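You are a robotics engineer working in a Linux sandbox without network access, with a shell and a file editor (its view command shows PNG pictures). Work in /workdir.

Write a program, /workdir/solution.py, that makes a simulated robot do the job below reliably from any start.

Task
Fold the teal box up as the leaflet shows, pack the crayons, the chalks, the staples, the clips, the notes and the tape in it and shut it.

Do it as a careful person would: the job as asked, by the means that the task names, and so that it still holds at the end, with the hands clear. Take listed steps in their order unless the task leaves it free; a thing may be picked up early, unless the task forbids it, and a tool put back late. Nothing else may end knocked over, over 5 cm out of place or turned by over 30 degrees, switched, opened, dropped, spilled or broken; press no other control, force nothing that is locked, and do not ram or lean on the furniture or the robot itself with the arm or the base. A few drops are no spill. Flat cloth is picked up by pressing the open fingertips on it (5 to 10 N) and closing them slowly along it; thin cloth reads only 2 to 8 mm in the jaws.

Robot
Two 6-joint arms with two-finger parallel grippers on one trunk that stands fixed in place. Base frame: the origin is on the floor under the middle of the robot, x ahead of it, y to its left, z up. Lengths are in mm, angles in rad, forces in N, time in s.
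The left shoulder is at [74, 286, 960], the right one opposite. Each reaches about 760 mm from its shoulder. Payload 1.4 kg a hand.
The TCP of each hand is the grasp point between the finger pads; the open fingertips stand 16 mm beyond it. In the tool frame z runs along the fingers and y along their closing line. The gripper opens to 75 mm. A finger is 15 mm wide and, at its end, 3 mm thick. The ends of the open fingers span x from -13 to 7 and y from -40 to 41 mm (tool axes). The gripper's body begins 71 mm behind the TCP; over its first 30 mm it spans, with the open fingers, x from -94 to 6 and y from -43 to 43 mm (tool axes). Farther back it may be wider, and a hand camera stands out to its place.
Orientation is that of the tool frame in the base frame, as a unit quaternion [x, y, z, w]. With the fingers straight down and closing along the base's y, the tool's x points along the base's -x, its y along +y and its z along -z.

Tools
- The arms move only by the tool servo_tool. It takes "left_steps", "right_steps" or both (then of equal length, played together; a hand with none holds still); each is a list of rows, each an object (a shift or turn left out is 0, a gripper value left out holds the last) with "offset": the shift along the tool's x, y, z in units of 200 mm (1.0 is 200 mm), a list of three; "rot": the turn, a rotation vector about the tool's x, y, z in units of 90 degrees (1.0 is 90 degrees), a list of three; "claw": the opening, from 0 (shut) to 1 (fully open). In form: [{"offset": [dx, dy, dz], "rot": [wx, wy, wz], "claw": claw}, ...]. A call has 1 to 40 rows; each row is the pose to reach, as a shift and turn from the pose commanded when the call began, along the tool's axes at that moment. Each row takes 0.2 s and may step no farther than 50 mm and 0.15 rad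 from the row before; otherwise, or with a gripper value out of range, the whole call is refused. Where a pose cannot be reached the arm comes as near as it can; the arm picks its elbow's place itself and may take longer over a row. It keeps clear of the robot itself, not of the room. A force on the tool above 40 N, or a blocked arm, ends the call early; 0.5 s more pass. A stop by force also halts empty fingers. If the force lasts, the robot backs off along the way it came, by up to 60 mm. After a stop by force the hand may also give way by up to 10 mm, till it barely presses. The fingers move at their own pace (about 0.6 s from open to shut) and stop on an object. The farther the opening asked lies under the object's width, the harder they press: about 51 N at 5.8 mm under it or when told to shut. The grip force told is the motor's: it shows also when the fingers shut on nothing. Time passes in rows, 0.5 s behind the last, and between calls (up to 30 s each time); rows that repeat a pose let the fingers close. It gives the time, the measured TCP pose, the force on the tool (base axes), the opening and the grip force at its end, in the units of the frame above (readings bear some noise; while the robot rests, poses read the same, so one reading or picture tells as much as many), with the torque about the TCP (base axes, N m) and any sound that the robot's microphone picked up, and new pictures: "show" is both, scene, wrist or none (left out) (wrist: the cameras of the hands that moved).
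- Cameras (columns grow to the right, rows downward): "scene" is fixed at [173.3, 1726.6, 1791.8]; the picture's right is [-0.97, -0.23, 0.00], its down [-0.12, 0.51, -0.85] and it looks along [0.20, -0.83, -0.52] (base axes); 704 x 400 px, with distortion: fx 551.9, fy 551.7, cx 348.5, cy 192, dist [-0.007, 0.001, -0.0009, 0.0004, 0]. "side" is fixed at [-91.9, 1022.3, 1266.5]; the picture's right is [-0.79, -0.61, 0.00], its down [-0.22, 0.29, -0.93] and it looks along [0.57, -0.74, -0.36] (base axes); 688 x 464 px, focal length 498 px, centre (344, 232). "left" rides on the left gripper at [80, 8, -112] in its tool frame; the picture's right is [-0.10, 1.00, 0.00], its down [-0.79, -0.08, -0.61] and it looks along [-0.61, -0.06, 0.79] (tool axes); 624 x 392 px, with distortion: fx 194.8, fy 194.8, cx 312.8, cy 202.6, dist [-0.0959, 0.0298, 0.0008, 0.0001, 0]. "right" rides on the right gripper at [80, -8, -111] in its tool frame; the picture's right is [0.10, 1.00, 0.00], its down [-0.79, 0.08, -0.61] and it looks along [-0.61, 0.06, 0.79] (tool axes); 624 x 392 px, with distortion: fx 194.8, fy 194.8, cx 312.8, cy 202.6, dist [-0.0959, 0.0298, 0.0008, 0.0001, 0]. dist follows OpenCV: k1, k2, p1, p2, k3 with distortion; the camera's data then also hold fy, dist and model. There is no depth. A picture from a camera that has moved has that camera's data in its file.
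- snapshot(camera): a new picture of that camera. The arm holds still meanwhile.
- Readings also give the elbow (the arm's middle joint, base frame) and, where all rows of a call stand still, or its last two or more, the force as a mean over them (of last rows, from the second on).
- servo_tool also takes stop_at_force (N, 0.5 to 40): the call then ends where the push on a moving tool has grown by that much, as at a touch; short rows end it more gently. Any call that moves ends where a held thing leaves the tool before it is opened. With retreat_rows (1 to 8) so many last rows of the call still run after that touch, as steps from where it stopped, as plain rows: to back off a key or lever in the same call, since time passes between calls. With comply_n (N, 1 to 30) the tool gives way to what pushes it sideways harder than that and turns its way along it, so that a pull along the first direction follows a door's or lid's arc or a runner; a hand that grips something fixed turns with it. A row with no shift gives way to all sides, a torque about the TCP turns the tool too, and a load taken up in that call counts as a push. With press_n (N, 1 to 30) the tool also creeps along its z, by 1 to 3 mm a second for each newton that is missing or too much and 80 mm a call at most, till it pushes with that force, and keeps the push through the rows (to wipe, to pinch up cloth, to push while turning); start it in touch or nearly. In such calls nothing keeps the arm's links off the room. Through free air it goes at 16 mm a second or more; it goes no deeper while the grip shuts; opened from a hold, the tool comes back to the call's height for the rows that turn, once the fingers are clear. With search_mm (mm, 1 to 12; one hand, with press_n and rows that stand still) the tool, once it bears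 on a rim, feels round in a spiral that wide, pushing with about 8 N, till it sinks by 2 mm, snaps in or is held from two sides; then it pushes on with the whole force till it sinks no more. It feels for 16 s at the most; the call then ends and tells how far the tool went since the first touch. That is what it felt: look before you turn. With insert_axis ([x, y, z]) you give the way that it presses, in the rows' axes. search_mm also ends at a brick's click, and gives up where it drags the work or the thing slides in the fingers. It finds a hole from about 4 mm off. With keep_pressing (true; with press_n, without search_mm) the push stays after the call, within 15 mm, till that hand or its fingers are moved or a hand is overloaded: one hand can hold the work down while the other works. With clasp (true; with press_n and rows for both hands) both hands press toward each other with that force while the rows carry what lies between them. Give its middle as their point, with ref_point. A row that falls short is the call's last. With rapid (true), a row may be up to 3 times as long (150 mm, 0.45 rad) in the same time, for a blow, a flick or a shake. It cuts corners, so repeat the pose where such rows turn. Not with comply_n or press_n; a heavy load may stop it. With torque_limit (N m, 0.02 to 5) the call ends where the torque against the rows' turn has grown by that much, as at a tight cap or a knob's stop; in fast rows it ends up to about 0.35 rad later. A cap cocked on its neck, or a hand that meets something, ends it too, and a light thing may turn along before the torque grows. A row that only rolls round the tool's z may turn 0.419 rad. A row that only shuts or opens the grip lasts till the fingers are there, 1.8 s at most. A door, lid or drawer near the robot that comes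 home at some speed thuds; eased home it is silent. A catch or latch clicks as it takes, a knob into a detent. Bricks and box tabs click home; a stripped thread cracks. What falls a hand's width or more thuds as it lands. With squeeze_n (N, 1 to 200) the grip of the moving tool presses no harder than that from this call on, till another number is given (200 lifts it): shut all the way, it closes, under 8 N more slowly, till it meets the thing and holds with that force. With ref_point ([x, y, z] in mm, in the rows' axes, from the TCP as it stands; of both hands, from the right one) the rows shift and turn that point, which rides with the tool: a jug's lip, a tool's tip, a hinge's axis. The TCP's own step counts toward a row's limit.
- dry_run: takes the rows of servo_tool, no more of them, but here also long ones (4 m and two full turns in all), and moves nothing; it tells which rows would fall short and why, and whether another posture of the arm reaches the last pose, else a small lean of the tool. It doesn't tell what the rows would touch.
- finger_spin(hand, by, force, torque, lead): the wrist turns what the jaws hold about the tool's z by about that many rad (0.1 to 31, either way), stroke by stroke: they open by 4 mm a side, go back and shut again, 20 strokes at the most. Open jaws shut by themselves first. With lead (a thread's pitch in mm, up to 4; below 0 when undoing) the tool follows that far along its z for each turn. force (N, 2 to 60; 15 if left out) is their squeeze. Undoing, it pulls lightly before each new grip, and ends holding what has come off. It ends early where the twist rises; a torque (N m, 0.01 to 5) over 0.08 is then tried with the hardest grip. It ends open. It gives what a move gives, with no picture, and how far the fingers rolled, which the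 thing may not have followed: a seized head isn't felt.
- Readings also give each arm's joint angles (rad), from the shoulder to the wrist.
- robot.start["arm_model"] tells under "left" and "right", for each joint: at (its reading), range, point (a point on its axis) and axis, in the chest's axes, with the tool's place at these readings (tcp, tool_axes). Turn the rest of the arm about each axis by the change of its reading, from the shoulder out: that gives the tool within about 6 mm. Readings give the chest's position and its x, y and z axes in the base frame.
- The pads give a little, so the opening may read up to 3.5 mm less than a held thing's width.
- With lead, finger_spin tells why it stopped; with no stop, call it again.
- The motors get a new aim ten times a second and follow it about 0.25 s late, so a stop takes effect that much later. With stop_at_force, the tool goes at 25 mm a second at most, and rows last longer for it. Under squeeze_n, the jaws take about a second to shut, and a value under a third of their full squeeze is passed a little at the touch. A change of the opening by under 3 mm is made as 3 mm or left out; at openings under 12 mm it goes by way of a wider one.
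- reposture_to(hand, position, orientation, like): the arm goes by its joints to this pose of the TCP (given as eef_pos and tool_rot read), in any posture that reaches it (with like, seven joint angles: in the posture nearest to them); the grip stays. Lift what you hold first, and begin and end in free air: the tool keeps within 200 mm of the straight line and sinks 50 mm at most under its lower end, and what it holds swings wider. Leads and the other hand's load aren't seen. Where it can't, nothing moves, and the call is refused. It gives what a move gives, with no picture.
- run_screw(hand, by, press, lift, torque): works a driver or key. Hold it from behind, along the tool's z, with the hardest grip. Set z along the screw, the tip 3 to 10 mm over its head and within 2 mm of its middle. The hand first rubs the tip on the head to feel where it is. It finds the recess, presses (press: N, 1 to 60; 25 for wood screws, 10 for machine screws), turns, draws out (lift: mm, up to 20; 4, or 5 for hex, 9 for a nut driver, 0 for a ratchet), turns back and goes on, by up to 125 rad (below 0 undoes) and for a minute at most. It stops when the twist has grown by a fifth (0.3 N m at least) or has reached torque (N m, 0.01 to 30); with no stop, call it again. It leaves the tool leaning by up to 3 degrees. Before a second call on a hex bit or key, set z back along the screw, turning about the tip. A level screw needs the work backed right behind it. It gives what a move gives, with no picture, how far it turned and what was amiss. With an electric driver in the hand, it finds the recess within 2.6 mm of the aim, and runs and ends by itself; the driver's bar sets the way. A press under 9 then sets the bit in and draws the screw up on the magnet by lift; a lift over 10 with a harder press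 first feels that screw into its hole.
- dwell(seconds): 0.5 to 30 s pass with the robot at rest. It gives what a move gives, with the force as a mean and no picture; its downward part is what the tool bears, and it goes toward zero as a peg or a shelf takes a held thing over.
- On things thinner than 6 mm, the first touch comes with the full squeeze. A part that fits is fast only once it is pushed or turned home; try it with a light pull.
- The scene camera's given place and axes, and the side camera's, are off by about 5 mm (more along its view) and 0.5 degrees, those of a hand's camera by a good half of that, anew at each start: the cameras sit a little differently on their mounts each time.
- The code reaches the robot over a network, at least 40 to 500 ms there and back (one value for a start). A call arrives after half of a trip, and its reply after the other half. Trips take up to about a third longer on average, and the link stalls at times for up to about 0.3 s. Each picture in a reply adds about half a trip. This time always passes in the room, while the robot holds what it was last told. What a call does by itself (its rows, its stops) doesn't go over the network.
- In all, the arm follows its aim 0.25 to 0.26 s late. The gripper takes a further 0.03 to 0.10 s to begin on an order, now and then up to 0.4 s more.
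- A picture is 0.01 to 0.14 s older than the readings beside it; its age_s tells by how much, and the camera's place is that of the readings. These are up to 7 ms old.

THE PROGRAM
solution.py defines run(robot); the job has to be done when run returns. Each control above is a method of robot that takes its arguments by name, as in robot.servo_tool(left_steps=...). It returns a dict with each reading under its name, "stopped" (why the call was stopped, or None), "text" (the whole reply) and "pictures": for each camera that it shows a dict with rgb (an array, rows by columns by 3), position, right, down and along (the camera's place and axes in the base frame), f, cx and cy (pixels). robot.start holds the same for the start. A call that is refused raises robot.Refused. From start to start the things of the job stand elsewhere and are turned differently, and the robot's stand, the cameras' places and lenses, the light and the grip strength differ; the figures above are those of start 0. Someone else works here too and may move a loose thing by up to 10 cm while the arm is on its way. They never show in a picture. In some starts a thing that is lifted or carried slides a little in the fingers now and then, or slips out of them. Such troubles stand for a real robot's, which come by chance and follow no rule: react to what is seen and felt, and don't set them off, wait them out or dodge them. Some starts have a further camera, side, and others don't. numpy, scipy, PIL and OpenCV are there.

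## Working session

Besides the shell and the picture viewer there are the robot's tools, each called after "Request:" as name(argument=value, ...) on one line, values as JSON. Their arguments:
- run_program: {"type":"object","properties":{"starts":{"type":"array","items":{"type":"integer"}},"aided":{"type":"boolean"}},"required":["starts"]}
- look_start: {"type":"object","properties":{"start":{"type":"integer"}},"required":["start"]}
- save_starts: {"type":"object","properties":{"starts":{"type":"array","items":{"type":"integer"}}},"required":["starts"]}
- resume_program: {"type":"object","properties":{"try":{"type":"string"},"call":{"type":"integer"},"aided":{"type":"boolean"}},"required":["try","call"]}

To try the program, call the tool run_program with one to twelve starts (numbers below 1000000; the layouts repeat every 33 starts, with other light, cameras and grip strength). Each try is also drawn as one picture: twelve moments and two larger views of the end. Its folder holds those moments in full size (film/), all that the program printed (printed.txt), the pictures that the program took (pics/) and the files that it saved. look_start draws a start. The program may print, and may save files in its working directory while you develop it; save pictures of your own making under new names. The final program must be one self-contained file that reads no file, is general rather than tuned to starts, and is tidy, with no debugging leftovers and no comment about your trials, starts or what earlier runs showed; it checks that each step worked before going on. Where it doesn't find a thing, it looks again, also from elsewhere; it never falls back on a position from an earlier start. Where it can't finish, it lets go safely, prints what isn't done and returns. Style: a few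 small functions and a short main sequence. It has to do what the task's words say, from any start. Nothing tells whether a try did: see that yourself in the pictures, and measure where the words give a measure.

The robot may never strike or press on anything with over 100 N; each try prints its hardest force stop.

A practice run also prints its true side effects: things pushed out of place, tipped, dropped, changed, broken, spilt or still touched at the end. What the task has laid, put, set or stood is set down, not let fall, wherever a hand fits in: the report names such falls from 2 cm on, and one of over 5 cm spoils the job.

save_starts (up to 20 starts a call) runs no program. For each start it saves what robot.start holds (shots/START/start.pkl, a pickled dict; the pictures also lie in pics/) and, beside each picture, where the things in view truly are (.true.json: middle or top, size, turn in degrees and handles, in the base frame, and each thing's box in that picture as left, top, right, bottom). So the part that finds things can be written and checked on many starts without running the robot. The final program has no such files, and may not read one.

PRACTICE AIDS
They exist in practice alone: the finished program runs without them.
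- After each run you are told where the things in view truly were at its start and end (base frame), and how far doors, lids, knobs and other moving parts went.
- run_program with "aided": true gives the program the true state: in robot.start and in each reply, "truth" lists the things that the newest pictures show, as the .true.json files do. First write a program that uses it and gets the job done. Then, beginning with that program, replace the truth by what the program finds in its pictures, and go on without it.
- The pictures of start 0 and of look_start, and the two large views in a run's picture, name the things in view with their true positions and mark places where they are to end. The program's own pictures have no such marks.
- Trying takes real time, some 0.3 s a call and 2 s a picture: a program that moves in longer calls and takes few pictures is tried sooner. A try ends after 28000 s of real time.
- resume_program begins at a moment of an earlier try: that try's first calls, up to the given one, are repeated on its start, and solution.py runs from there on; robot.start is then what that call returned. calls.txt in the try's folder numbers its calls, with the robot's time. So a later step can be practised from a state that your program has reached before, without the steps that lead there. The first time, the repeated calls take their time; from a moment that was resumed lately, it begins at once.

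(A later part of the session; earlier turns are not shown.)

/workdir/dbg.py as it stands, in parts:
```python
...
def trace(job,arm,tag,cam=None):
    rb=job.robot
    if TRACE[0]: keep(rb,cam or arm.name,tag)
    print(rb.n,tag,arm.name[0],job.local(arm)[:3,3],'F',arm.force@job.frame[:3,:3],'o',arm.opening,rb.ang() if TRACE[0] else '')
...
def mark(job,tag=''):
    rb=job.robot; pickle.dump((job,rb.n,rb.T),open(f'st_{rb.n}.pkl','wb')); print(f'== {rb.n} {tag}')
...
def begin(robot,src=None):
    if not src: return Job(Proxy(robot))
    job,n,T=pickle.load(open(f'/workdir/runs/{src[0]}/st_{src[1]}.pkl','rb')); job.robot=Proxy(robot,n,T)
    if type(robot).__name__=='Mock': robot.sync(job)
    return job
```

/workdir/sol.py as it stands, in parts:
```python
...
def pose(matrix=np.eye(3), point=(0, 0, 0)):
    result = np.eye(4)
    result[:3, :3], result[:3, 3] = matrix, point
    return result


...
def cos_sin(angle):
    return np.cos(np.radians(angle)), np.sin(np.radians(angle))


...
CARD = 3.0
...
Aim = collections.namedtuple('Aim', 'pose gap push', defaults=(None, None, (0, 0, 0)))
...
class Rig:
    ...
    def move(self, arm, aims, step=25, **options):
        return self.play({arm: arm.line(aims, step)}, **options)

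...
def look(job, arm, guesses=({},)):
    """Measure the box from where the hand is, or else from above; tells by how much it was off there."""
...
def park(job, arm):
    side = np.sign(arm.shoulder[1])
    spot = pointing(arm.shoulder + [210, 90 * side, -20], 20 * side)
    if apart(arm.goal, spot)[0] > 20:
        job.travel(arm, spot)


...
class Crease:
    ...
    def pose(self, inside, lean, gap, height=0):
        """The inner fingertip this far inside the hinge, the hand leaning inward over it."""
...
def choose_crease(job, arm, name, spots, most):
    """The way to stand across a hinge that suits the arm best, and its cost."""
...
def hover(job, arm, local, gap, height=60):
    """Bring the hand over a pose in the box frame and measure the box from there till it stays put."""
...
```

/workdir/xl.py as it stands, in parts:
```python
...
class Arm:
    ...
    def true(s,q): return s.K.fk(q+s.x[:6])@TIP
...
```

```bash
cd /workdir; cat src/f_fold.py src/g_tray.py src/z_dev.py; cat dbg.py; cat solution.py; cat mk.py mont.py
```

```text
# ---------------------------------------------------------------- creasing a flap with one hand

def clearance(poses, gap, points):
    """How far the hand stays from these points, and its body from the table, in each of the poses."""
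    parts = hand_parts(gap)
    corners = np.vstack([parts[0][4:], parts[1][4:], *parts[2:]])
    room = (poses[..., 2:3, :3] @ corners.T + poses[..., 2:3, 3:]).min((-1, -2)) - TABLE
    local = (points - poses[..., None, :3, 3]) @ poses[..., :3, :3]
    for part in parts:
        faces = np.unique(ConvexHull(part).equations.round(3), axis=0)
        room = np.minimum(room, (local @ faces[:, :3].T + faces[:, 3]).max(-1).min(-1))
    return room


class Crease:
    """A way for the jaws to stand across a hinge: one finger on the flat card, the other beyond the flap's edge."""

    def __init__(self, name, along, flip, pitch, most):
        _, self.outward, distance, outline = PANELS[name]
        self.length = {'inner wall': 43.1, 'front wall': 53.4}.get(name, max(np.dot(outline, self.outward[:2])) - distance)
        self.nip = 16 if name == 'inner wall' else 9
        self.force = 2.1 * np.ptp(np.dot(outline, np.cross(Z, self.outward)[:2])) / self.length
        self.hinge = self.outward * distance + abs(np.cross(Z, self.outward)) * along
        self.name, self.flip, self.pitch, self.most = name, flip, pitch, most

    def pose(self, inside, lean, gap, height=0):
        """The inner fingertip this far inside the hinge, the hand leaning inward over it."""
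        cos, sin = cos_sin(lean)
        span, across = self.outward * cos + Z * sin, self.flip * np.cross(self.outward, Z)
        along = self.outward * sin - Z * cos
        axes = np.array([across, np.cross(along, across), along]).T @ turn(Y, -self.pitch)[:3, :3]
        corner = axes[:, 0] * (5 if self.pitch > 0 else -7 if self.pitch < 0 else 0)
        return pose(axes, self.hinge - self.outward * inside + Z * (CARD + height) + span * gap / 2 - corner)

    def stance(self, inside, angle, depth):
        """The lean and the gap at which the outer finger holds the flap at this angle, its edge that far up the pad."""
        cos, sin = cos_sin(angle)
        edge = np.array([inside + self.length * cos, self.length * sin - CARD / 2])
        face = edge - 9 * np.array([cos, sin]) + CARD / 2 * np.array([sin, -cos])
        lean = heading(edge) - np.degrees(np.arcsin(min(depth / norm(edge), 1)))
        lean = np.clip(min(max(lean, angle - 90), heading(face)), -3, self.most)
        crossing = (inside * sin + CARD) / np.sin(np.radians(angle - lean)) if angle > 90 + lean else 0
        return lean, max(edge @ cos_sin(lean), crossing)


def choose_crease(job, arm, name, spots, most):
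    """The way to stand across a hinge that suits the arm best, and its cost."""
    ways = [Crease(name, along, flip, pitch, most) for along in spots for flip in (1, -1) for pitch in range(-20, 46, 5)]
    poses = job.frame @ np.array([[way.pose(20, lean, 50) for lean in (-3, most / 2, most)] for way in ways])
    room = arm.solve(poses)[1].min(1)
    free = clearance(poses, 50, job.raised((name, 'wall top', 'inner wall'))).min(1)
    costs = (np.array([abs(way.pitch) for way in ways]) + 40 * np.maximum(0.3 - room, 0)
             + 1e3 * np.maximum(0.08 - room, 0) + 10 * np.maximum(10 - free, 0))
    return ways[costs.argmin()], costs.min()


def hover(job, arm, local, gap, height=60):
    """Bring the hand over a pose in the box frame and measure the box from there till it stays put."""
    for _ in range(4):
        job.travel(arm, job.frame @ shift(0, 0, height) @ local, gap)
        if look(job, arm) < 12:
            return
    raise Failed('the box does not lie still')


def stand(job, arm, way, inside, lean, gap, press):
    """Set the inner finger down on the card and press."""
    hover(job, arm, way.pose(inside, lean, gap), gap, 45)
    job.move(arm, job.aims([way.pose(inside, lean, gap, 10)]))
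    job.move(arm, job.aims([way.pose(inside, lean, gap)]) + job.aims([way.pose(inside, lean, gap)], down=press), step=4)


def let_go(job, arm, way, inside, held, free):
    """Let the flap spring back, going from one lean and gap to another about the inner finger, and lift the hand off."""
    stances = np.linspace(held, free, 6)[1:]
    job.move(arm, [Aim(job.frame @ way.pose(inside, lean, gap), gap, -6 * Z) for lean, gap in stances])
    job.move(arm, job.aims([way.pose(inside, *free, height) for height in (0, 6, 70)]))


def pry(job, arm, way, press):
    """Break a flat flap's crease: nip its cut edge against the finger on the card and rock the hand inward."""
    gap = way.length + way.nip + 5.5
    stand(job, arm, way, way.nip, -4, gap, press)
    job.move(arm, job.aims([way.pose(way.nip, -4, gap - 5)] * 6, 0, press), squeeze_n=22)
    if job.move(arm, job.aims([way.pose(way.nip, lean, gap - 6) for lean in np.linspace(4, 32, 5)], 0, press)):
        job.move(arm, job.aims([way.pose(way.nip, way.most, gap - 7)], 0, press), squeeze_n=2 * way.force)
    trace(job, arm, 'pry')
    let_go(job, arm, way, way.nip, (way.most, gap - 7), (10, JAWS))


def fold_over(job, arm, way, end):
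    """Stand one finger on the card and carry the raised flap over with the other, like a pair of compasses."""
    start, press = job.angles[way.name], 22
    depth = min(way.length * cos_sin(start)[1], 34)
    inside = max(spot for spot in range(10, 50) if way.stance(spot, start, depth)[1] < JAWS - 5)
    lean, gap = way.stance(inside, start, depth)
    end = min(end, way.most + np.degrees(np.arccos(max((4 - inside * cos_sin(way.most)[0]) / way.length, -1))))
    print('  inside', inside, 'depth', round(depth), 'end', end)
    stand(job, arm, way, inside, lean, JAWS, press)
    stances = [(lean, gap)] * 4
    for last, squeeze in ((min(end, 110), 1.25), (end, 2.5)):
        if last > start:
            stances += [way.stance(inside, angle, depth) for angle in np.r_[start:last:6, [last] * 3]]
            done = job.move(arm, [Aim(job.frame @ way.pose(inside, lean, gap), max(gap - 6, 0), -press * Z)
                                  for lean, gap in stances], squeeze_n=squeeze * way.force)
            trace(job, arm, f'fold {last:.0f} {stances[-1][0]:.0f} {stances[-1][1]:.0f}')
            start, stances = last, stances[-1:]
            if not done or arm.opening > stances[0][1] + 8:
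                break
    let_go(job, arm, way, inside, stances[0], (max(lean, 3), JAWS))


def crease(job, name, spots, end, wanted, most=50):
    """Bend a flap of the flat card over so far that it comes to rest at the wanted angle or beyond."""
    arm = job.left
    park(job, job.right)
    for _ in range(6):
        way, cost = choose_crease(job, arm, name, spots, most)
        print(way.hinge, way.flip, way.pitch, round(cost))
        if job.angles[name] < 8:
            pry(job, arm, way, 26)
        else:
            fold_over(job, arm, way, end)
        look(job, arm, [{name: angle} for angle in range(0, int(0.6 * end) + 1, 20)])
        mark(job)
        if job.angles[name] >= wanted:
            return
    raise Failed(f'the {name} would not fold')
# ---------------------------------------------------------------- two-handed folds

BALLS = np.array([(0, 0, -8, 9), (-12, 0, -35, 22), (-30, 0, -70, 42), (-10, 0, -115, 52), (-60, 0, -115, 52),
                  (80, 0, -130, 38), (-44, 0, -185, 48), (-44, 0, -250, 52)], float)


def balls_at(poses):
    """The middles of the balls that stand for a hand, in each of the poses."""
    return np.swapaxes(poses[..., :3, :3] @ BALLS[:, :3].T + poses[..., :3, 3:], -1, -2)


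def hold(job, arm, others, rows):
    """Press the box's floor down with shut fingers, as far as may be from the other hand in its poses."""
    wanted = [job.frame @ job.from_shoulder(arm, np.array([x, y, CARD]), 0) @ turn(X, tilt) @ turn(Y, -pitch) @ turn(Z, roll)
              for x in (-60, -30, 0, 30, 60) for y in rows for tilt in (-20, 0, 20) for pitch in (10, 25, 40)
              for roll in (-45, 0, 45)]
    poses = np.array([arm.tip(arm.nearest(spot)) for spot in wanted if arm.solve(spot)[1] > -0.6])
    mine = balls_at(poses)
    apart_ = norm(mine[:, :, None, None] - balls_at(np.array(others)), axis=-1)
    hands = (apart_ - BALLS[:, 3, None, None] - BALLS[:, 3]).min((1, 2, 3))
    walls = clearance(poses, 0, job.raised())
    room = np.minimum(arm.solve(poses)[1], arm.solve(shift(0, 0, -40) @ poses)[1])
    score = np.minimum(hands, 50) + 4 * np.minimum(walls - 15, 0) + 60 * np.minimum(room, 0.3) + 20 * -poses[:, 2, 2]
    best = score.argmax()
    spot = poses[best]
    print('  hold', (inv(job.frame) @ spot)[:3, 3], spot[:3, 2].round(2), hands[best].round(), walls[best].round(), room[best].round(2))
    job.travel(arm, shift(0, 0, 90) @ spot, 0)
    job.move(arm, [Aim(shift(0, 0, 10) @ spot)])
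    job.move(arm, [Aim(spot), Aim(spot, None, -12 * Z)], step=4, squeeze_n=200)


def lift_off(job, arm):
    job.move(arm, [Aim(), Aim(shift(0, 0, 8) @ arm.goal), Aim(shift(0, 0, 100) @ arm.goal)])


def ear_sweep(job, arm, name, end):
    """The aims by which shut fingertips behind an ear sweep it round to this angle."""
    side, outward = PANELS[name][:2]
    across, start, sweeps = PANELS[side][1], job.angles[name], []
    down = unit(0.4 * Z - across)
    for fin in (outward, -outward):
        behind = pose(np.array([fin, np.cross(down, fin), down]).T, across * 120 + outward * 115 - Z * 3)
        aims, strain = [], 0
        for angle in np.linspace(start - 22, end, 15):
            frame = job.frame @ panel_frames({**job.angles, name: angle})[NAMES.index(name)]
            spot = arm.tip(arm.nearest(frame @ behind))
            aims.append(Aim(spot, 0, frame[:3, 2] * np.clip((angle - start) / 10, 0, 1.5)))
            strain += apart(spot, frame @ behind)[1]
        sweeps.append((strain, aims))
    return min(sweeps, key=lambda sweep: sweep[0])[1]


def fold_ear(job, arm, holder, end, most, wanted):
    """Fold the ear at one end in with the hand on its side, while the other hand holds the floor."""
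    name = f'{arm.name} {end} ear'
    for _ in range(4):
        park(job, holder)
        hover(job, arm, inv(job.frame) @ ear_sweep(job, arm, name, most)[0].pose, 0, 70)
        sweep = ear_sweep(job, arm, name, most)
        hold(job, holder, [aim.pose for aim in sweep], (10, 30, 50) if end == 'front' else (-30, -10, 10))
        job.move(arm, sweep, step=15)
        trace(job, arm, 'ear')
        back = [Aim(aim.pose) for aim in sweep[:5:-1]]
        job.move(arm, back + [Aim(shift(0, 0, 70) @ back[-1].pose)])
        lift_off(job, holder)
        park(job, holder)
        look(job, arm, [{name: angle} for angle in range(0, 91, 22)])
        mark(job)
        if job.angles[name] >= wanted:
            return
    raise Failed(f'the {name} would not fold')


def straddle(along, flip, wall, fold, gap):
    """The hand upright with its inner fingertip on the inner wall, at these angles of the front wall and the fold."""
    frame = panel_frames({**dict.fromkeys(NAMES, 0), 'front wall': wall, 'inner wall': fold})[NAMES.index('inner wall')]
    return pointing(apply(frame, [along, -161, 0]) - Y * (gap / 2 + 1.5), 90 + 90 * flip)


def lock_wall(job, arm, holder, along, flip):
    """Press the inner wall down over the ears, which draws the front wall up, and squeeze the tabs home."""
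    def aim(wall, fold, gap, force):
        cos, sin = cos_sin(wall)
        return Aim(job.frame @ straddle(along, flip, wall, fold, gap), gap, job.frame[:3, :3] @ [0, cos, -sin] * force)

    wall, fold = job.angles['front wall'], job.angles['inner wall']
    park(job, holder)
    hover(job, arm, straddle(along, flip, wall, fold - 20, 50), 50, 30)
    hold(job, holder, [aim(wall, fold, 50, 0).pose, aim(90, 150, 50, 0).pose], (10, 30, 50))
    job.move(arm, [aim(wall, fold - 20, 50, 0), aim(wall, fold, 50, 1), aim((wall + 64) / 2, fold + 8, 50, 4), aim(64, 105, 50, 7)], step=6)
    trace(job, arm, 'up')
    job.move(arm, [aim(77, 118, 50, 11)], step=4)
    trace(job, arm, 'over')
    job.move(arm, [aim(86, 135, 50, 13), aim(90, 150, 50, 13)], step=4)
    trace(job, arm, 'down')
    job.move(arm, [aim(90, 152, 24, 10)] * 2, squeeze_n=200)
    trace(job, arm, 'near')
    job.move(arm, [Aim(job.frame @ pointing([along, -70.5, 15], 90 + 90 * flip), 0, -4 * Z)] * 4)
    trace(job, arm, 'shut')
    job.move(arm, [Aim(None, 40), Aim(None, 40), Aim(shift(0, 0, 90) @ arm.goal)])
    lift_off(job, holder)
    park(job, holder)
def trace(*args):
    pass


def mark(*args):
    pass
from sol import *
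import sol
np.set_printoptions(precision=1,suppress=True,linewidth=200)
def overlay(v,frame,angles,sc=1.5,text=''):
    im=np.ascontiguousarray(cv2.resize(np.clip(v.rgb*1.5*(.7+.3*v.clear[...,None]),0,255).astype(np.uint8),None,fx=sc,fy=sc,interpolation=cv2.INTER_CUBIC)[:,:,::-1])
    for u in visible_rim(v,inv(v.pose)@frame@panel_frames(angles))[2]: cv2.circle(im,tuple(np.int32(((u+.5)*sc-.5)*8)),8,(0,0,255),-1,cv2.LINE_AA,3)
    cv2.putText(im,text,(5,20),0,.7,(0,255,255),2); return im
import pickle,time,sys
class Proxy:
    """counts calls, keeps truth"""
    def __init__(s,rb,n=0,T=None): s.rb=rb; s.start=rb.start; s.Refused=rb.Refused; s.n=n; s.T=T or {}; s.fresh={}; s.note(rb.start)
    def note(s,r):
        s.r=r
        if r.get('truth'): s.fresh={t['name'].replace('teal box ',''):t for t in r['truth']}; s.T.update(s.fresh)
    def __getattr__(s,f):
        def call(**k):
            r=getattr(s.rb,f)(**k); s.n+=1; s.note(r)
            ex=[l for l in r['text'].split('\n') if l and not l.startswith(('left_','right_','chest','time_s','left joints','right joints','stops so far'))]
            if f=='servo_tool' and (ex or r['stopped']): print('  !',s.n,[e[:150] for e in ex])
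            return r
        return call
    def ang(s):
        b=s.fresh.get('teal box'); sh=lambda k:''.join(w[0] for w in k.split()) if ' ' in k else k
        return ' '.join(f"{sh(k)}:{t['now']:.0f}" for k,t in s.fresh.items() if abs(t.get('now',0))>=1)+(f" box {b['centre'][0]:.0f},{b['centre'][1]:.0f},{b['centre'][2]:.0f} {b['yaw']:.0f} t{b['tilt']:.0f}" if b else '')
Job.__getstate__=lambda s:{k:v for k,v in s.__dict__.items() if k!='robot'}
SH=lambda k:''.join(w[0] for w in k.split()) if ' ' in k else k
_fit=sol.fit_box; LAST={}
def fit_box_(*a,**k):
    r=_fit(*a,**k); LAST[id(r[0])]=r; return r
sol.fit_box=fit_box_
_measure=sol.measure
def measure_(job,arm,view,*a,**k):
    before=job.frame; LAST.clear(); ok=_measure(job,arm,view,*a,**k); rb=job.robot; r=LAST.get(id(job.frame)) or list(LAST.values())[-1]
    p=arm.tip()[:3,3]; d=apply(job.frame@inv(before),p)-p
    if VERB[0] or not ok: print(f"{rb.n} see{arm.name[0]} {'ok' if ok else 'BAD'} {r[3]:.2f}/{teal_mismatch(view,r[0],r[1]):.2f} d{d}",*[f'{SH(k)}:{v:.0f}' for k,v in r[1].items() if abs(v)>2],'|',rb.ang())
    cv2.imwrite(f'k_{rb.n:03d}_{arm.name}.jpg',overlay(view,r[0],r[1],1,f'{rb.n} see')); pickle.dump((view.pose,np.packbits(view.clear),before,r,dict(rb.T),arm.tip()),open(f'm_{rb.n:03d}.pkl','wb'))
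    return ok
sol.measure=measure=measure_; VERB=[1]
def keep(rb,cam,tag):
    r=rb.snapshot(camera=cam); im=np.ascontiguousarray(np.clip(r['pictures'][cam]['rgb'][:,:,::-1]*1.5,0,255).astype(np.uint8)); cv2.putText(im,f'{rb.n} {tag}',(5,20),0,.7,(0,255,255),2); cv2.imwrite(f'k_{rb.n:03d}_{cam}.jpg',im)
def trace(job,arm,tag,cam=None):
    rb=job.robot
    if TRACE[0]: keep(rb,cam or arm.name,tag)
    print(rb.n,tag,arm.name[0],job.local(arm)[:3,3],'F',arm.force@job.frame[:3,:3],'o',arm.opening,rb.ang() if TRACE[0] else '')
sol.trace=trace; TRACE=[1]
def mark(job,tag=''):
    rb=job.robot; pickle.dump((job,rb.n,rb.T),open(f'st_{rb.n}.pkl','wb')); print(f'== {rb.n} {tag}')
sol.mark=mark
def begin(robot,src=None):
    if not src: return Job(Proxy(robot))
    job,n,T=pickle.load(open(f'/workdir/runs/{src[0]}/st_{src[1]}.pkl','rb')); job.robot=Proxy(robot,n,T)
    if type(robot).__name__=='Mock': robot.sync(job)
    return job
import sys; sys.path.insert(0,'/workdir')
from dbg import *
def run(robot):
    job=begin(robot,('036_start15',244)); arm=job.left
    lock_wall(job,arm,job.right,-10,-1)
    look(job,arm,[{'front wall':90,'wall top':90,'inner wall':90,'left side':90,'right side':90,'left front ear':90,'right front ear':90},{'front wall':40,'inner wall':85}]); mark(job)
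import glob
open('/workdir/sol.py','w').write('\n\n'.join(open(f).read() for f in sorted(glob.glob('/workdir/src/[a-z]_*.py'))))
import sys,glob,cv2,numpy as np
d=sorted(glob.glob('/workdir/runs/'+sys.argv[1]+'*'))[-1]; pat=sys.argv[2] if len(sys.argv)>2 else 'k_*'; n=int(sys.argv[3]) if len(sys.argv)>3 else 3; sc=float(sys.argv[4]) if len(sys.argv)>4 else 1
fs=sorted(sum((glob.glob(d+'/'+p+'.[pj][np]g') for p in pat.split(',')),[])); ims=[cv2.resize(cv2.imread(f),(int(624*sc),int(392*sc)),interpolation=cv2.INTER_AREA if sc<1 else cv2.INTER_CUBIC) for f in fs]
while len(ims)%n: ims.append(ims[0]*0)
cv2.imwrite('/workdir/v/a.png',np.vstack([np.hstack(ims[i:i+n]) for i in range(0,len(ims),n)])); print(d,len(fs))
```

```bash
cd /workdir; ls runs; cat shots/15/pics/*scene*.true.json | head -c 5000
```

```text
003_start0
004_start23
004_start31
005_start23
006_start23
007_start23
008_start23
009_start23
010_start23
011_start23
012_start15
013_start15
014_start15
015_start15
016_start15
017_start15
018_start15
019_start15
020_start15
021_start15
022_start15
023_start15
023_start21
023_start9
024_start15
024_start21
025_start15
026_start15
027_start15
028_start15
029_start15
030_start15
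031_start15
032_start15
033_start15
034_start15
035_start15
036_start15
037_start15
{"time_s": 0.0, "things": [{"name": "teal box", "centre": [409.0, 184.0, 741.0], "size": [213.0, 148.0, 3.0], "yaw": -99.0, "tilt": 0, "foot_top_z": [740.0, 743.0], "box": [360, 200, 453, 280]}, {"name": "crayons", "centre": [448.0, -168.0, 761.0], "size": [75.0, 48.0, 18.0], "yaw": 40.0, "tilt": 0, "foot_top_z": [752.0, 770.0], "box": [433, 143, 450, 151]}, {"name": "teal box inside", "top": [410.0, 183.0, 743.0], "size": [186.0, 111.0], "yaw": -99.0}, {"name": "chalks", "centre": [532.0, -97.0, 761.0], "size": [75.0, 44.0, 18.0], "yaw": 40.0, "tilt": 0, "foot_top_z": [752.0, 770.0], "box": [399, 145, 426, 161]}, {"name": "staples", "centre": [504.0, -235.0, 760.0], "size": [62.0, 34.0, 17.0], "yaw": 40.0, "tilt": 0, "foot_top_z": [752.0, 769.0], "box": [428, 127, 434, 138]}, {"name": "clips", "centre": [589.0, -165.0, 761.0], "size": [56.0, 38.0, 18.0], "yaw": 40.0, "tilt": 0, "foot_top_z": [752.0, 770.0], "box": [395, 128, 416, 142]}, {"name": "notes", "centre": [561.0, -303.0, 761.0], "size": [50.0, 50.0, 18.0], "yaw": 40.0, "tilt": 0, "foot_top_z": [752.0, 770.0], "box": [422, 108, 440, 122]}, {"name": "tape", "centre": [645.0, -232.0, 761.0], "size": [44.0, 42.0, 18.0], "yaw": 40.0, "tilt": 0, "foot_top_z": [752.0, 770.0], "box": [392, 112, 405, 125]}, {"name": "teal box right front ear", "centre": [290.0, 73.0, 741.0], "handles": [[268.0, 81.0, 741.0]], "moves": "turns", "axis": [0.16, 0.99, 0.0], "pivot": [318.0, 67.0, 741.0], "now": -0.0, "shut_open": [90.0, 0.0], "box": [453, 217, 478, 237]}, {"name": "teal box right side", "centre": [387.0, 56.0, 741.0], "moves": "turns", "axis": [-0.99, 0.16, 0.0], "pivot": [391.0, 79.0, 741.0], "now": 0.0, "shut_open": [90.0, 0.0], "box": [409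, 192, 461, 226]}, {"name": "teal box front wall", "centre": [313.0, 200.0, 741.0], "moves": "turns", "axis": [0.16, 0.99, 0.0], "pivot": [336.0, 196.0, 741.0], "now": -0.0, "shut_open": [90.0, 0.0], "box": [407, 227, 468, 291]}, {"name": "teal box wall top", "centre": [288.0, 204.0, 741.0], "moves": "turns", "axis": [0.16, 0.99, 0.0], "pivot": [291.0, 203.0, 741.0], "now": -0.0, "shut_open": [90.0, 0.0], "box": [423, 236, 469, 291]}, {"name": "teal box inner wall", "centre": [263.0, 208.0, 741.0], "handles": [[249.0, 210.0, 741.0]], "moves": "turns", "axis": [0.16, 0.99, 0.0], "pivot": [285.0, 204.0, 741.0], "now": -0.0, "shut_open": [90.0, 0.0], "box": [425, 238, 484, 301]}, {"name": "teal box right back ear", "centre": [482.0, 41.0, 741.0], "handles": [[502.0, 42.0, 741.0]], "moves": "turns", "axis": [-0.16, -0.99, 0.0], "pivot": [457.0, 44.0, 741.0], "now": 0.0, "shut_open": [90.0, 0.0], "box": [394, 185, 417, 200]}, {"name": "teal box back wall", "centre": [504.0, 168.0, 741.0], "moves": "turns", "axis": [-0.16, -0.99, 0.0], "pivot": [482.0, 171.0, 741.0], "now": -0.0, "shut_open": [90.0, 0.0], "box": [347, 192, 408, 246]}, {"name": "teal box left front ear", "centre": [332.0, 327.0, 741.0], "handles": [[309.0, 322.0, 741.0]], "moves": "turns", "axis": [0.16, 0.99, 0.0], "pivot": [360.0, 323.0, 741.0], "now": -0.0, "shut_open": [90.0, 0.0], "box": [395, 279, 425, 302]}]}
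```

View /workdir/start0/pics/000_side.png

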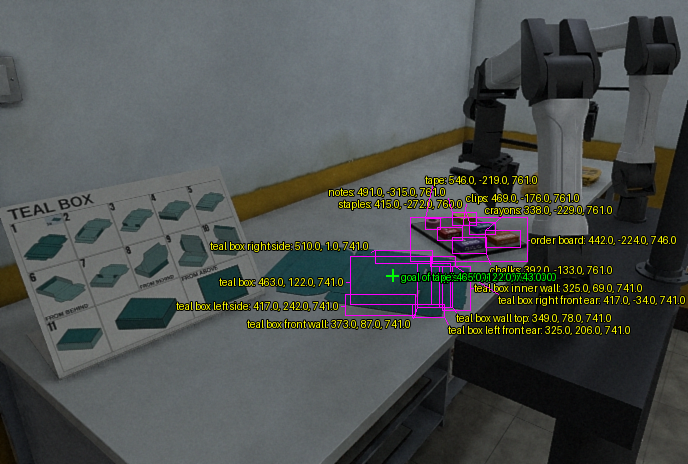

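```bash
cd /workdir; grep -h "wt:" runs/03[0-7]*/printed.txt | cut -c1-230 | head -60; echo; cat runs/037*/printed.txt | cut -c1-260
```

```text
131 sq10 tips [-170.9    1. ] [-115.8    2.8] F [-1.  -1.7 22.3] o 55.2 g 11.2 wt:1   ls:78 rs:71 box 414,183,742 -99 t0
133 sq24 tips [-170.8    1. ] [-115.9    2.8] F [-0.6 -1.6 22.1] o 54.9 g 20.0 wt:1   ls:78 rs:71 box 414,183,742 -99 t0
147 stand tips [-187.    -3.1] [-122.6   -2.3] F [-1.5 -3.4 31.5] o 64.5 g 0.2 wt:1   ls:78 rs:71 box 414,184,742 -100 t0
149 sq10 tips [-175.8   -2.3] [-120.    -0.9] F [ 0.  -2.9 26.4] o 55.8 g 12.1 wt:1   ls:78 rs:71 box 414,184,742 -100 t0
151 sq22 tips [-174.8   -2.2] [-119.    -0.6] F [ 0.5 -2.4 25. ] o 55.8 g 21.5 wt:1   ls:78 rs:71 box 414,184,742 -100 t0
153 18 tips [-163.3   18.2] [-120.8    3.5] F [ 0.5 -1.5 26.7] o 45.0 g 21.3 iw:15 wt:11   ls:78 rs:71 box 415,184,742 -100 t0
155 45 tips [-148.9   33.3] [-121.8    5.5] F [-0.5 -5.3 26.7] o 38.8 g 11.6 iw:49 wt:3   ls:78 rs:71 box 416,184,742 -100 t0
159 seel ok 0.86 d[ 1.8 -1.   0.6] iw:18 rs:73 rfe:68 ls:79 lfe:69 | iw:21 wt:-1 lfe:68 rfe:68 ls:78 rs:71 box 417,183,742 -100 t0
162 seel ok 0.90 d[ 0.6  0.7 -0.9] iw:20 rs:72 rfe:67 ls:79 lfe:69 | iw:21 wt:-1 lfe:68 rfe:68 ls:78 rs:71 box 417,183,742 -100 t0
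167 fold 88 45 52 l [  -2.3 -110.8   21. ] F [ 0.  -3.  25.2] o 44.6 iw:89 wt:9 lfe:68 rfe:68 ls:78 rs:71 box 417,183,742 -100 t0
171 seel ok 0.88 d[-1.  -0.5  0.7] wt:-2 iw:50 rs:72 rfe:68 ls:79 lfe:69 | iw:47 lfe:68 rfe:68 ls:78 rs:71 box 417,183,742 -100 t0
179 fold 110 45 40 l [  -3.5 -100.3   16.7] F [-0.7 -2.2 24.8] o 32.9 iw:112 wt:10 lfe:68 rfe:68 ls:78 rs:71 box 417,183,742 -100 t0
181 fold 111 45 40 l [  -4.  -100.3   16.7] F [-0.1 -2.5 25.6] o 32.9 iw:112 wt:10 lfe:68 rfe:68 ls:78 rs:71 box 417,183,742 -100 t0
185 seel ok 0.91 d[-0.1 -0.5  1.4] wt:-9 iw:72 rs:72 rfe:67 ls:79 lfe:69 | iw:62 lfe:68 rfe:68 ls:78 rs:71 box 417,183,742 -100 t0
162 seel ok 0.90 d[ 0.6  0.3 -0.9] iw:20 rs:72 rfe:67 ls:79 lfe:69 | iw:21 wt:-1 lfe:68 rfe:68 ls:78 rs:71 box 417,183,742 -100 t0
167 fold 110 45 38 l [  -2.3 -111.5   20.1] F [-0.1 -1.2 25.3] o 37.2 iw:102 wt:1 lfe:68 rfe:68 ls:78 rs:71 box 417,183,742 -100 t0
169 fold 159 45 15 l [ -2.8 -91.7   8.5] F [-0.6  1.8 23.6] o 9.6 iw:155 wt:9 lfe:77 rfe:68 ls:74 rs:67 box 416,184,742 -100 t0
182 pry l [  4.8 -88.6  22.7] F [ 0.6 -5.3 26.7] o 47.4 fw:49 iw:97 wt:5 rfe:91 lfe:77 rs:60 ls:72 box 414,184,741 -100 t0
186 seel ok 0.95 d[ 0.6 -1.3 -1. ] fw:24 iw:84 rs:62 rfe:68 ls:71 lfe:68 | iw:87 wt:1 fw:20 rfe:68 lfe:68 rs:60 ls:72 box 415,183,742 -100 t0
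189 seel ok 0.94 d[1.6 0.8 0.5] fw:23 iw:84 rs:63 rfe:68 ls:71 lfe:68 | iw:87 wt:1 fw:20 rfe:68 lfe:68 rs:60 ls:72 box 415,183,742 -100 t0
103 ear l [-95.1 -88.2  11.7] F [-3.1 -8.3  4.1] o 0.0 lfe:35 rs:76 fw:-3 wt:2 ls:97 iw:1 box 426,181,742 -103 t1
108 seel ok 0.99 d[ -0.4 -10.9   1.7] rs:77 ls:79 lfe:16 | lfe:16 ls:78 wt:1 iw:1 rs:76 box 417,176,741 -98 t0
112 seer ok 0.98 d[ 2.5  1.2 -1.5] rs:76 ls:79 lfe:16 | rs:76 wt:1 iw:1 lfe:16 ls:78 box 417,176,741 -98 t0
117 ear r [ 82.8 -32.   18.9] F [ 1.4 -1.3  1.7] o 0.0 rfe:148 rs:70 ls:78 wt:1 box 417,176,741 -98 t0
122 seer ok 0.93 d[0.8 0.1 2.5] rs:71 rfe:81 ls:79 lfe:16 | rfe:80 wt:1 rs:69 iw:1 lfe:16 ls:78 box 417,176,741 -98 t0
126 seel ok 0.92 d[-1.5 -1.  -2.8] rs:70 rfe:80 ls:79 lfe:16 | iw:1 wt:1 lfe:16 rfe:80 ls:78 rs:69 box 417,176,741 -98 t0
132 pry l [ -12.8 -133.5   21.2] F [ 1.4 -4.7 25.2] o 39.1 iw:43 wt:9 lfe:16 rfe:80 ls:78 rs:69 box 419,175,742 -98 t0
136 seel ok 0.91 d[2.5 0.3 1.5] iw:18 rs:71 rfe:80 ls:78 lfe:16 | iw:18 wt:4 fw:-1 lfe:16 rfe:80 ls:78 rs:69 box 420,175,742 -98 t0
139 seel ok 0.93 d[ 1.9  0.3 -0.5] iw:19 rs:69 rfe:80 ls:78 lfe:16 | iw:18 wt:4 fw:-1 lfe:16 rfe:80 ls:78 rs:69 box 420,175,742 -98 t0
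144 fold 110 45 38 l [ -14.6 -125.    20.2] F [ 1.2 -5.  23.2] o 37.5 iw:64 wt:7 lfe:18 rfe:80 ls:63 rs:69 box 429,173,742 -98 t0
146 fold 158 45 15 l [ -14.3 -122.8   24.8] F [ 1.2 -1.9 28.1] o 28.2 iw:66 wt:10 lfe:18 rfe:80 ls:60 rs:69 box 429,173,742 -98 t0
150 seel ok 0.87 d[ 9.5 -1.   1.3] iw:46 rs:70 rfe:79 ls:70 lfe:16 | iw:38 wt:7 lfe:18 rfe:80 ls:62 rs:69 box 431,172,742 -99 t0
153 seel ok 0.89 d[ 1.3 -0.6 -0.7] iw:46 rs:70 rfe:79 ls:67 lfe:18 | iw:38 wt:7 lfe:18 rfe:80 ls:62 rs:69 box 431,172,742 -99 t0
158 fold 110 20 37 l [ -14.4 -112.1   14.2] F [ 0.6 -3.3 27.5] o 45.9 iw:68 wt:18 fw:9 lfe:31 rfe:80 ls:38 rs:69 box 431,172,741 -99 t0
160 fold 169 43 13 l [ -13.6 -112.1   30.9] F [-0.3  2.5  0.7] o 31.9 iw:63 wt:16 fw:4 lfe:28 rfe:80 ls:49 rs:69 box 452,167,742 -100 t0
164 seel ok 0.62 d[25.  -3.3  0.4] iw:72 rs:70 rfe:79 ls:63 lfe:18 | iw:41 wt:8 fw:4 lfe:28 rfe:79 ls:49 rs:69 box 468,163,742 -100 t0
167 seel ok 0.63 d[ 4.6  0.1 -0.8] iw:68 rs:70 rfe:79 ls:62 lfe:18 | iw:41 wt:8 fw:4 lfe:28 rfe:79 ls:49 rs:69 box 468,163,742 -100 t0
172 fold 110 20 46 l [-14.9 -92.5  10.3] F [ 0.9 -1.4 26.4] o 48.4 iw:80 wt:24 lfe:44 rfe:79 ls:39 rs:69 box 472,162,742 -101 t0
174 fold 172 17 23 l [-13.7 -83.3   7.6] F [ 0.3  2.6 26.3] o 19.5 iw:149 wt:6 lfe:59 rfe:80 ls:46 rs:69 box 474,162,742 -101 t0
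178 seel ok 0.87 d[18.9 -3.8 -1.7] iw:94 rs:72 rfe:79 ls:58 lfe:17 | iw:78 wt:14 fw:3 lfe:32 rfe:80 ls:49 rs:69 box 478,161,742 -100 t0
181 seel ok 0.92 d[0.7 0.4 0.8] iw:94 rs:71 rfe:79 ls:55 lfe:17 | iw:78 fw:3 wt:14 rfe:80 lfe:32 rs:69 ls:49 box 478,161,742 -100 t0
187 pry l [  9.8 -83.6  22.2] F [  0.6 -13.1  29.7] o 46.5 fw:44 wt:21 iw:67 rfe:80 lfe:78 rs:69 ls:30 box 485,158,741 -102 t0
191 seel ok 0.69 d[16.9 -3.7  2.9] fw:17 iw:94 rs:71 rfe:79 ls:51 lfe:17 | iw:74 wt:13 fw:17 rfe:79 lfe:45 rs:69 ls:43 box 495,154,742 -103 t0
194 seel BAD 0.21 d[-0.  0.  0.] fw:17 iw:94 rs:71 rfe:79 ls:52 lfe:17 | iw:84 wt:13 fw:3 rfe:79 rs:69 lfe:41 ls:49 box 415,53,744 166 t2
198 seel ok 0.65 d[ -67.6 -105.6   -4.5] fw:18 iw:94 rs:71 rfe:77 ls:53 lfe:20 | iw:78 lfe:41 wt:13 fw:10 rfe:79 ls:49 rs:69 box 413,53,744 167 t2
202 seel BAD 0.50 d[ 0. -0.  0.] fw:14 iw:90 rs:71 rfe:77 ls:52 lfe:19 | iw:76 fw:10 wt:12 rfe:79 lfe:39 rs:69 ls:49 box 414,54,744 166 t2
206 seel ok 0.92 d[-6.1 12.5  7.9] fw:18 iw:94 rs:70 rfe:77 ls:52 lfe:21 | rfe:79 iw:75 ls:49 rs:69 fw:10 lfe:39 wt:12 box 414,54,744 167 t2
210 seel ok 0.71 d[-5.2  0.4  1.1] fw:24 iw:95 rs:70 rfe:78 ls:50 lfe:24 | iw:76 fw:2 wt:7 rfe:79 lfe:39 rs:69 ls:49 box 413,53,745 167 t3
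215 fold 80 45 56 l [ -9.2 -94.   19.5] F [-3.2 -6.  24.6] o 51.8 wt:9 iw:21 lfe:39 rfe:79 ls:49 rs:70 bw:3 box 407,29,742 168 t0
219 seel BAD 0.15 d[-0. -0.  0.] fw:39 iw:95 rs:70 rfe:78 ls:51 lfe:23 | iw:21 wt:9 fw:8 rfe:79 lfe:39 rs:70 ls:50 box 401,23,744 168 t2
223 seel ok 0.67 d[ -6.7 -31.3  -1.6] fw:44 iw:94 rs:70 rfe:78 ls:50 lfe:24 | rfe:79 fw:8 iw:21 wt:9 lfe:39 rs:70 ls:50 box 401,23,744 168 t2
228 seel BAD 0.24 d[0. 0. 0.] fw:45 iw:95 rs:72 rfe:78 ls:50 lfe:24 | iw:21 wt:9 fw:8 rfe:79 lfe:39 rs:70 ls:50 box 401,23,744 168 t2
232 seel ok 0.73 d[ 1.7 -0.2  0.8] fw:52 iw:98 rs:69 rfe:78 ls:50 lfe:26 | rfe:79 rs:70 fw:8 ls:50 lfe:39 wt:9 iw:21 box 401,23,744 168 t2
236 seel BAD 0.20 d[ 0.  0. -0.] fw:53 iw:98 rs:72 rfe:78 ls:49 lfe:26 | iw:21 wt:9 fw:8 rfe:79 lfe:39 ls:50 rs:70 box 401,23,744 168 t2
240 seel ok 0.73 d[ 1.3  1.1 -0.9] fw:53 iw:98 rs:68 rfe:78 ls:49 lfe:28 | rfe:79 rs:70 fw:8 ls:50 lfe:39 wt:9 iw:21 box 401,23,744 168 t2
244 seel ok 0.66 d[-7.2 -3.3  3. ] fw:53 iw:98 rs:70 rfe:78 ls:51 lfe:33 | iw:21 wt:9 fw:8 rfe:79 lfe:39 ls:50 rs:70 box 401,23,744 168 t2
250 up l [ -1.  -75.2  47.4] F [-2.8 -1.2 -1. ] o 74.7 bw:3 fw:7 wt:9 iw:21 rfe:79 ls:50 lfe:39 box 400,23,741 168 t0
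252 near l [  1.7 -47.6  64.8] F [-0.3 -0.8  0. ] o 43.7 bw:3 fw:8 wt:9 rfe:79 iw:21 ls:50 lfe:39 box 400,24,741 167 t0
254 level l [  5.7 -30.4  52.5] F [-1.8 -0.5  0.1] o 39.7 bw:3 fw:8 rfe:79 wt:9 iw:21 ls:50 rs:70 box 400,24,741 167 t0
256 down l [ 24.  -49.1   8.2] F [-1.1 -1.4  1.1] o 31.6 bw:3 fw:8 rfe:80 wt:9 iw:21 rs:70 ls:50 box 400,24,741 167 t0

247 seel ok 0.90/0.02 d[ 1.   1.  -1.2] fw:35 iw:80 rs:69 rfe:91 ls:75 lfe:84 | iw:82 fw:34 lfe:84 rfe:93 ls:74 rs:69 box 493,172,741 -101 t0
  hold [60.  50.   3.1] [ 0.1  0.5 -0.8] 23.0 19.0 0.03
252 up l [-12.7 -80.7  53.1] F [-0.3 -4.6  7.6] o 50.5 wt:4 iw:100 fw:79 rs:79 lfe:121 rfe:131 box 493,172,741 -101 t0
254 over l [-12.3 -65.6  46.9] F [ 0.5 -5.  14.1] o 50.5 wt:4 iw:99 fw:90 rs:94 lfe:138 rfe:152 box 493,172,741 -101 t0
256 down l [-11.4 -69.2  42.4] F [ 0.7 -3.8 28. ] o 50.5 wt:4 iw:99 fw:91 rs:94 lfe:138 rfe:152 box 493,172,741 -101 t0
258 near l [-11.9 -56.8  44.7] F [ 1.7 -8.5 23.1] o 32.5 iw:106 wt:-5 fw:92 rs:94 lfe:138 rfe:151 box 493,172,741 -101 t0
260 shut l [-12.5 -57.2  44.2] F [ 3.  -8.1 24.4] o 31.6 iw:107 wt:-5 fw:92 rs:94 lfe:138 rfe:151 box 493,172,741 -101 t0
  ! 263 ['right hand out of reach, approached as far as the arm can: row 1 (row 1: the arm would meet the other arm; short by 5.0 mm and 0.0 rad)']
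265 seel ok 0.85/0.02 d[ 0.9  1.1 -0.6] fw:53 iw:82 rs:74 rfe:92 ls:77 lfe:84 | iw:82 wt:2 fw:52 rs:76 lfe:85 rfe:94 box 494,173,741 -101 t0
== 265 
```

```bash
cd /workdir; python3 - <<'E'
import json,glob
seen={}
for f in sorted(glob.glob('shots/*/pics/*.true.json')):
    for t in json.load(open(f))['things']:
        if t['name'] not in seen: seen[t['name']]=t
for k,t in seen.items(): print({a:b for a,b in t.items() if a not in('box',)})
E
```

```text
{'name': 'teal box', 'centre': [463.0, 122.0, 741.0], 'size': [213.0, 148.0, 3.0], 'yaw': -69.0, 'tilt': 0, 'foot_top_z': [740.0, 743.0]}
{'name': 'crayons', 'centre': [338.0, -229.0, 761.0], 'size': [75.0, 48.0, 18.0], 'yaw': 61.0, 'tilt': 0, 'foot_top_z': [752.0, 770.0]}
{'name': 'teal box inside', 'top': [465.0, 122.0, 743.0], 'size': [186.0, 111.0], 'yaw': -69.0}
{'name': 'chalks', 'centre': [392.0, -133.0, 761.0], 'size': [75.0, 44.0, 18.0], 'yaw': 61.0, 'tilt': 0, 'foot_top_z': [752.0, 770.0]}
{'name': 'staples', 'centre': [415.0, -272.0, 760.0], 'size': [62.0, 34.0, 17.0], 'yaw': 61.0, 'tilt': 0, 'foot_top_z': [752.0, 769.0]}
{'name': 'clips', 'centre': [469.0, -176.0, 761.0], 'size': [56.0, 38.0, 18.0], 'yaw': 61.0, 'tilt': 0, 'foot_top_z': [752.0, 770.0]}
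{'name': 'notes', 'centre': [491.0, -315.0, 761.0], 'size': [50.0, 50.0, 18.0], 'yaw': 61.0, 'tilt': 0, 'foot_top_z': [752.0, 770.0]}
{'name': 'tape', 'centre': [546.0, -219.0, 761.0], 'size': [44.0, 42.0, 18.0], 'yaw': 61.0, 'tilt': 0, 'foot_top_z': [752.0, 770.0]}
{'name': 'teal box inner wall', 'centre': [325.0, 69.0, 741.0], 'handles': [[312.0, 63.0, 741.0]], 'moves': 'turns', 'axis': [-0.36, 0.93, 0.0], 'pivot': [346.0, 76.0, 741.0], 'now': 0.0, 'shut_open': [90.0, 0.0]}
{'name': 'teal box wall top', 'centre': [349.0, 78.0, 741.0], 'moves': 'turns', 'axis': [-0.36, 0.93, 0.0], 'pivot': [352.0, 79.0, 741.0], 'now': -0.0, 'shut_open': [90.0, 0.0]}
{'name': 'teal box front wall', 'centre': [373.0, 87.0, 741.0], 'moves': 'turns', 'axis': [-0.36, 0.93, 0.0], 'pivot': [394.0, 95.0, 741.0], 'now': -0.0, 'shut_open': [90.0, 0.0]}
{'name': 'teal box right front ear', 'centre': [417.0, -34.0, 741.0], 'handles': [[395.0, -38.0, 741.0]], 'moves': 'turns', 'axis': [-0.36, 0.93, 0.0], 'pivot': [444.0, -25.0, 741.0], 'now': -0.0, 'shut_open': [90.0, 0.0]}
{'name': 'teal box left front ear', 'centre': [325.0, 206.0, 741.0], 'handles': [[307.0, 190.0, 741.0]], 'moves': 'turns', 'axis': [-0.36, 0.93, 0.0], 'pivot': [351.0, 217.0, 741.0], 'now': -0.0, 'shut_open': [90.0, 0.0]}
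{'name': 'teal box right side', 'centre': [510.0, 1.0, 741.0], 'moves': 'turns', 'axis': [-0.93, -0.36, 0.0], 'pivot': [502.0, 22.0, 741.0], 'now': 0.0, 'shut_open': [90.0, 0.0]}
{'name': 'teal box left side', 'centre': [417.0, 242.0, 741.0], 'moves': 'turns', 'axis': [0.93, 0.36, 0.0], 'pivot': [425.0, 221.0, 741.0], 'now': 0.0, 'shut_open': [90.0, 0.0]}
{'name': 'order board', 'centre': [442.0, -224.0, 746.0], 'size': [210.0, 260.0, 12.0], 'yaw': 61.0, 'tilt': 0, 'foot_top_z': [740.0, 752.0]}
{'name': 'yellow t-shirt', 'centre': [402.0, -696.0, 766.0], 'corners': [[291.0, -661.0, 745.0], [340.0, -775.0, 771.0], [501.0, -787.0, 748.0], [436.0, -586.0, 748.0]], 'top_z': 813.0, 'own_corners': [[420.0, -704.0, 741.0], [386.0, -645.0, 741.0], [364.0, -609.0, 745.0], [468.0, -769.0, 741.0]], 'lies_open': 0.24, 'neck': [402.0, -581.0, 741.0]}
{'name': 'teal box right back ear', 'centre': [483.0, 75.0, 741.0], 'handles': [[502.0, 72.0, 741.0]], 'moves': 'turns', 'axis': [-0.36, -0.93, 0.0], 'pivot': [459.0, 83.0, 741.0], 'now': 0.0, 'shut_open': [90.0, 0.0]}
{'name': 'teal box back wall', 'centre': [530.0, 195.0, 741.0], 'moves': 'turns', 'axis': [-0.36, -0.93, 0.0], 'pivot': [509.0, 203.0, 741.0], 'now': -0.0, 'shut_open': [90.0, 0.0]}
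{'name': 'teal box left back ear', 'centre': [159.0, 162.0, 741.0], 'handles': [[158.0, 183.0, 741.0]], 'moves': 'turns', 'axis': [0.88, 0.48, 0.0], 'pivot': [170.0, 140.0, 741.0], 'now': 0.0, 'shut_open': [90.0, 0.0]}
{'name': 'teal box right lid wing', 'centre': [473.0, -66.0, 741.0], 'handles': [[476.0, -81.0, 741.0]], 'moves': 'turns', 'axis': [-0.88, 0.47, 0.0], 'pivot': [478.0, -49.0, 741.0], 'now': 0.0, 'shut_open': [90.0, 0.0]}
{'name': 'teal box left lid wing', 'centre': [296.0, 299.0, 741.0], 'handles': [[280.0, 302.0, 741.0]], 'moves': 'turns', 'axis': [-0.54, 0.84, 0.0], 'pivot': [312.0, 306.0, 741.0], 'now': 0.0, 'shut_open': [90.0, 0.0]}
{'name': 'teal box lid', 'centre': [488.0, 143.0, 741.0], 'moves': 'turns', 'axis': [-0.4, -0.92, 0.0], 'pivot': [425.0, 171.0, 741.0], 'now': 0.0, 'shut_open': [90.0, 0.0]}
```

```bash
cd /workdir; cat mock.py | head -60; cat > src/f_fold2.py <<'E'
def flatten(job, arm, way, end, lean=35, reach=13):
    """Lay the shut fingers on a standing flap's edge and press it over, down toward the card."""
    def aim(angle, press, height=0):
        cos, sin = cos_sin(angle)
        slope = cos_sin(max(angle, 90 + lean))
        tip = way.length * np.array([cos, sin]) - reach * np.array(slope) + 5 * np.array([slope[1], -slope[0]])
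        push = -Z * press - way.outward * min(press / 3, 2) * (angle < 130)
        return Aim(job.frame @ way.pose(-tip[0], lean, 0, tip[1] - CARD / 2 + height), 0, job.frame[:3, :3] @ push)

    start = job.angles[way.name]
    hover(job, arm, inv(job.frame) @ aim(start, 0).pose, 0, 40)
    job.move(arm, [aim(start - 5, 0, 8)])
    for angles, presses in (((start, 90, 105, 120), (2, 4, 6, 8)), ((135, 150, end), (9, 9, 9)), ((end,), (18,))):
        job.move(arm, [aim(angle, press) for angle, press in zip(angles, presses)], step=6, squeeze_n=200)
        trace(job, arm, 'flat')
    job.move(arm, [aim(angle, press) for angle, press in ((150, 5), (130, 3), (110, 1), (90, 0), (70, 0))] + [aim(70, 0, 50)], step=10)
E
python3 mk.py; cat > solution.py <<'E'
import sys; sys.path.insert(0,'/workdir')
from dbg import *
def run(robot):
    job=begin(robot,('027_start15',94)); arm=job.left
    park(job,job.right)
    for name in ('left side','right side'):
        way,cost=choose_crease(job,arm,name,(-20,0,20),50); print(way.hinge,way.flip,way.pitch,cost)
        flatten(job,arm,way,172)
        look(job,arm,[{name:a} for a in (75,90)]); mark(job)
E
python3 mock.py 15 2>&1 | tail
```

```text
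"""kinematic stand-in for smoke tests"""
from dbg import *
import dv,copy
class Mock:
    class Refused(Exception): pass
    def __init__(s,n,state=None):
        s.start=pickle.load(open(f'/workdir/shots/{n}/start.pkl','rb')); s.A={h:Arm(s.start,h) for h in ('left','right')}
        b=dv.truth(n)['teal box']; s.B=on_table(*b['centre'][:2],b['yaw']); s.ang={k:0 for k in NAMES}; s.start['truth']=list(dv.truth(n).values()); s.rows=0; s.rays=None
    def reply(s,pics={}):
        r={'text':'','stopped':None,'pictures':pics}
        for h,a in s.A.items():
            r.update({h+'_joint angles':np.insert(a.read,2,0),h+'_opening':a.opening,h+'_wrist_force':[0,0,0],h+'_torque':[0,0,0],h+'_gripper_force':0,h+'_eef_pos':a.command[:3,3],h+'_tool_rot':Rotation.from_matrix(a.command[:3,:3]).as_quat()})
        return r
    def servo_tool(s,left_steps=None,right_steps=None,**k):
        for h,R in (('left',left_steps),('right',right_steps)):
            if not R: continue
            a=s.A[h]; assert len(R)<=40; P=a.command; s.rows+=len(R)
            for r in R:
                T=a.command@pose(rot(np.array(r['rot'])*np.pi/2),np.array(r['offset'])*200); d,g=apart(P,T); assert d<=50 and g<=8.59,(d,g); assert 0<=r['claw']<=1; P=T; q=a.solve((P@shift(0,0,16))[None])[0][0]; a.read=np.clip(a.read,q-STICTION,q+STICTION)
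            a.command=P; a.opening=R[-1]['claw']*75
        return s.reply()
    def sync(s,job):
        s.job=job; s.B=job.frame; s.ang=dict(job.angles); s.A={a.name:copy.deepcopy(a) for a in job.arms}
    def dwell(s,seconds): return s.reply()
    def snapshot(s,camera):
        p=dict(s.start['pictures'][camera])
        if camera in s.A:
            a=s.A[camera]; T=a.tip()@a.mount; p.update(position=T[:3,3],right=T[:3,0],down=T[:3,1],along=T[:3,2])
        v=View(p); H,W=v.teal.shape; px=np.mgrid[:H:2,:W:2].reshape(2,-1).T[:,::-1]
        d,t=cast(inv(v.pose)@s.B@panel_frames(s.ang),v.rays(px)); im=np.where(t[:,None],[25,85,85],np.where(d[:,None]<1e8,[60,45,30],110)).reshape(H//2,W//2,3)
        p['rgb']=cv2.resize(im.astype(np.uint8),(W,H),interpolation=cv2.INTER_NEAREST); return {'text':'','stopped':None,'pictures':{camera:p}}
if __name__=='__main__':
    import solution,os; os.makedirs('/tmp/m',exist_ok=True); os.chdir('/tmp/m'); m=Mock(int(sys.argv[1])); solution.run(m); print('rows',m.rows)
107 seel ok 0.98/0.00 d[ 0.46  0.21 -0.88] rs:77 ls:77 |  box 409,184,741 -99 t0
== 107 
[106.5 -20.    0. ] 1 0 0.0
110 seel ok 0.94/0.00 d[-0.09 -1.32 -1.25] rs:78 ls:77 |  box 409,184,741 -99 t0
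113 flat l [ 83.28 -18.5    4.36] F [0. 0. 0.] o 0.0  box 409,184,741 -99 t0
115 flat l [ 66.62 -17.68 -18.46] F [0. 0. 0.] o 0.0  box 409,184,741 -99 t0
117 flat l [ 51.32 -28.16 -41.44] F [0. 0. 0.] o 0.0  box 409,184,741 -99 t0
120 seel ok 0.97/0.00 d[ 0.6   0.43 -1.52] rs:77 ls:77 |  box 409,184,741 -99 t0
== 120 
rows 99
```

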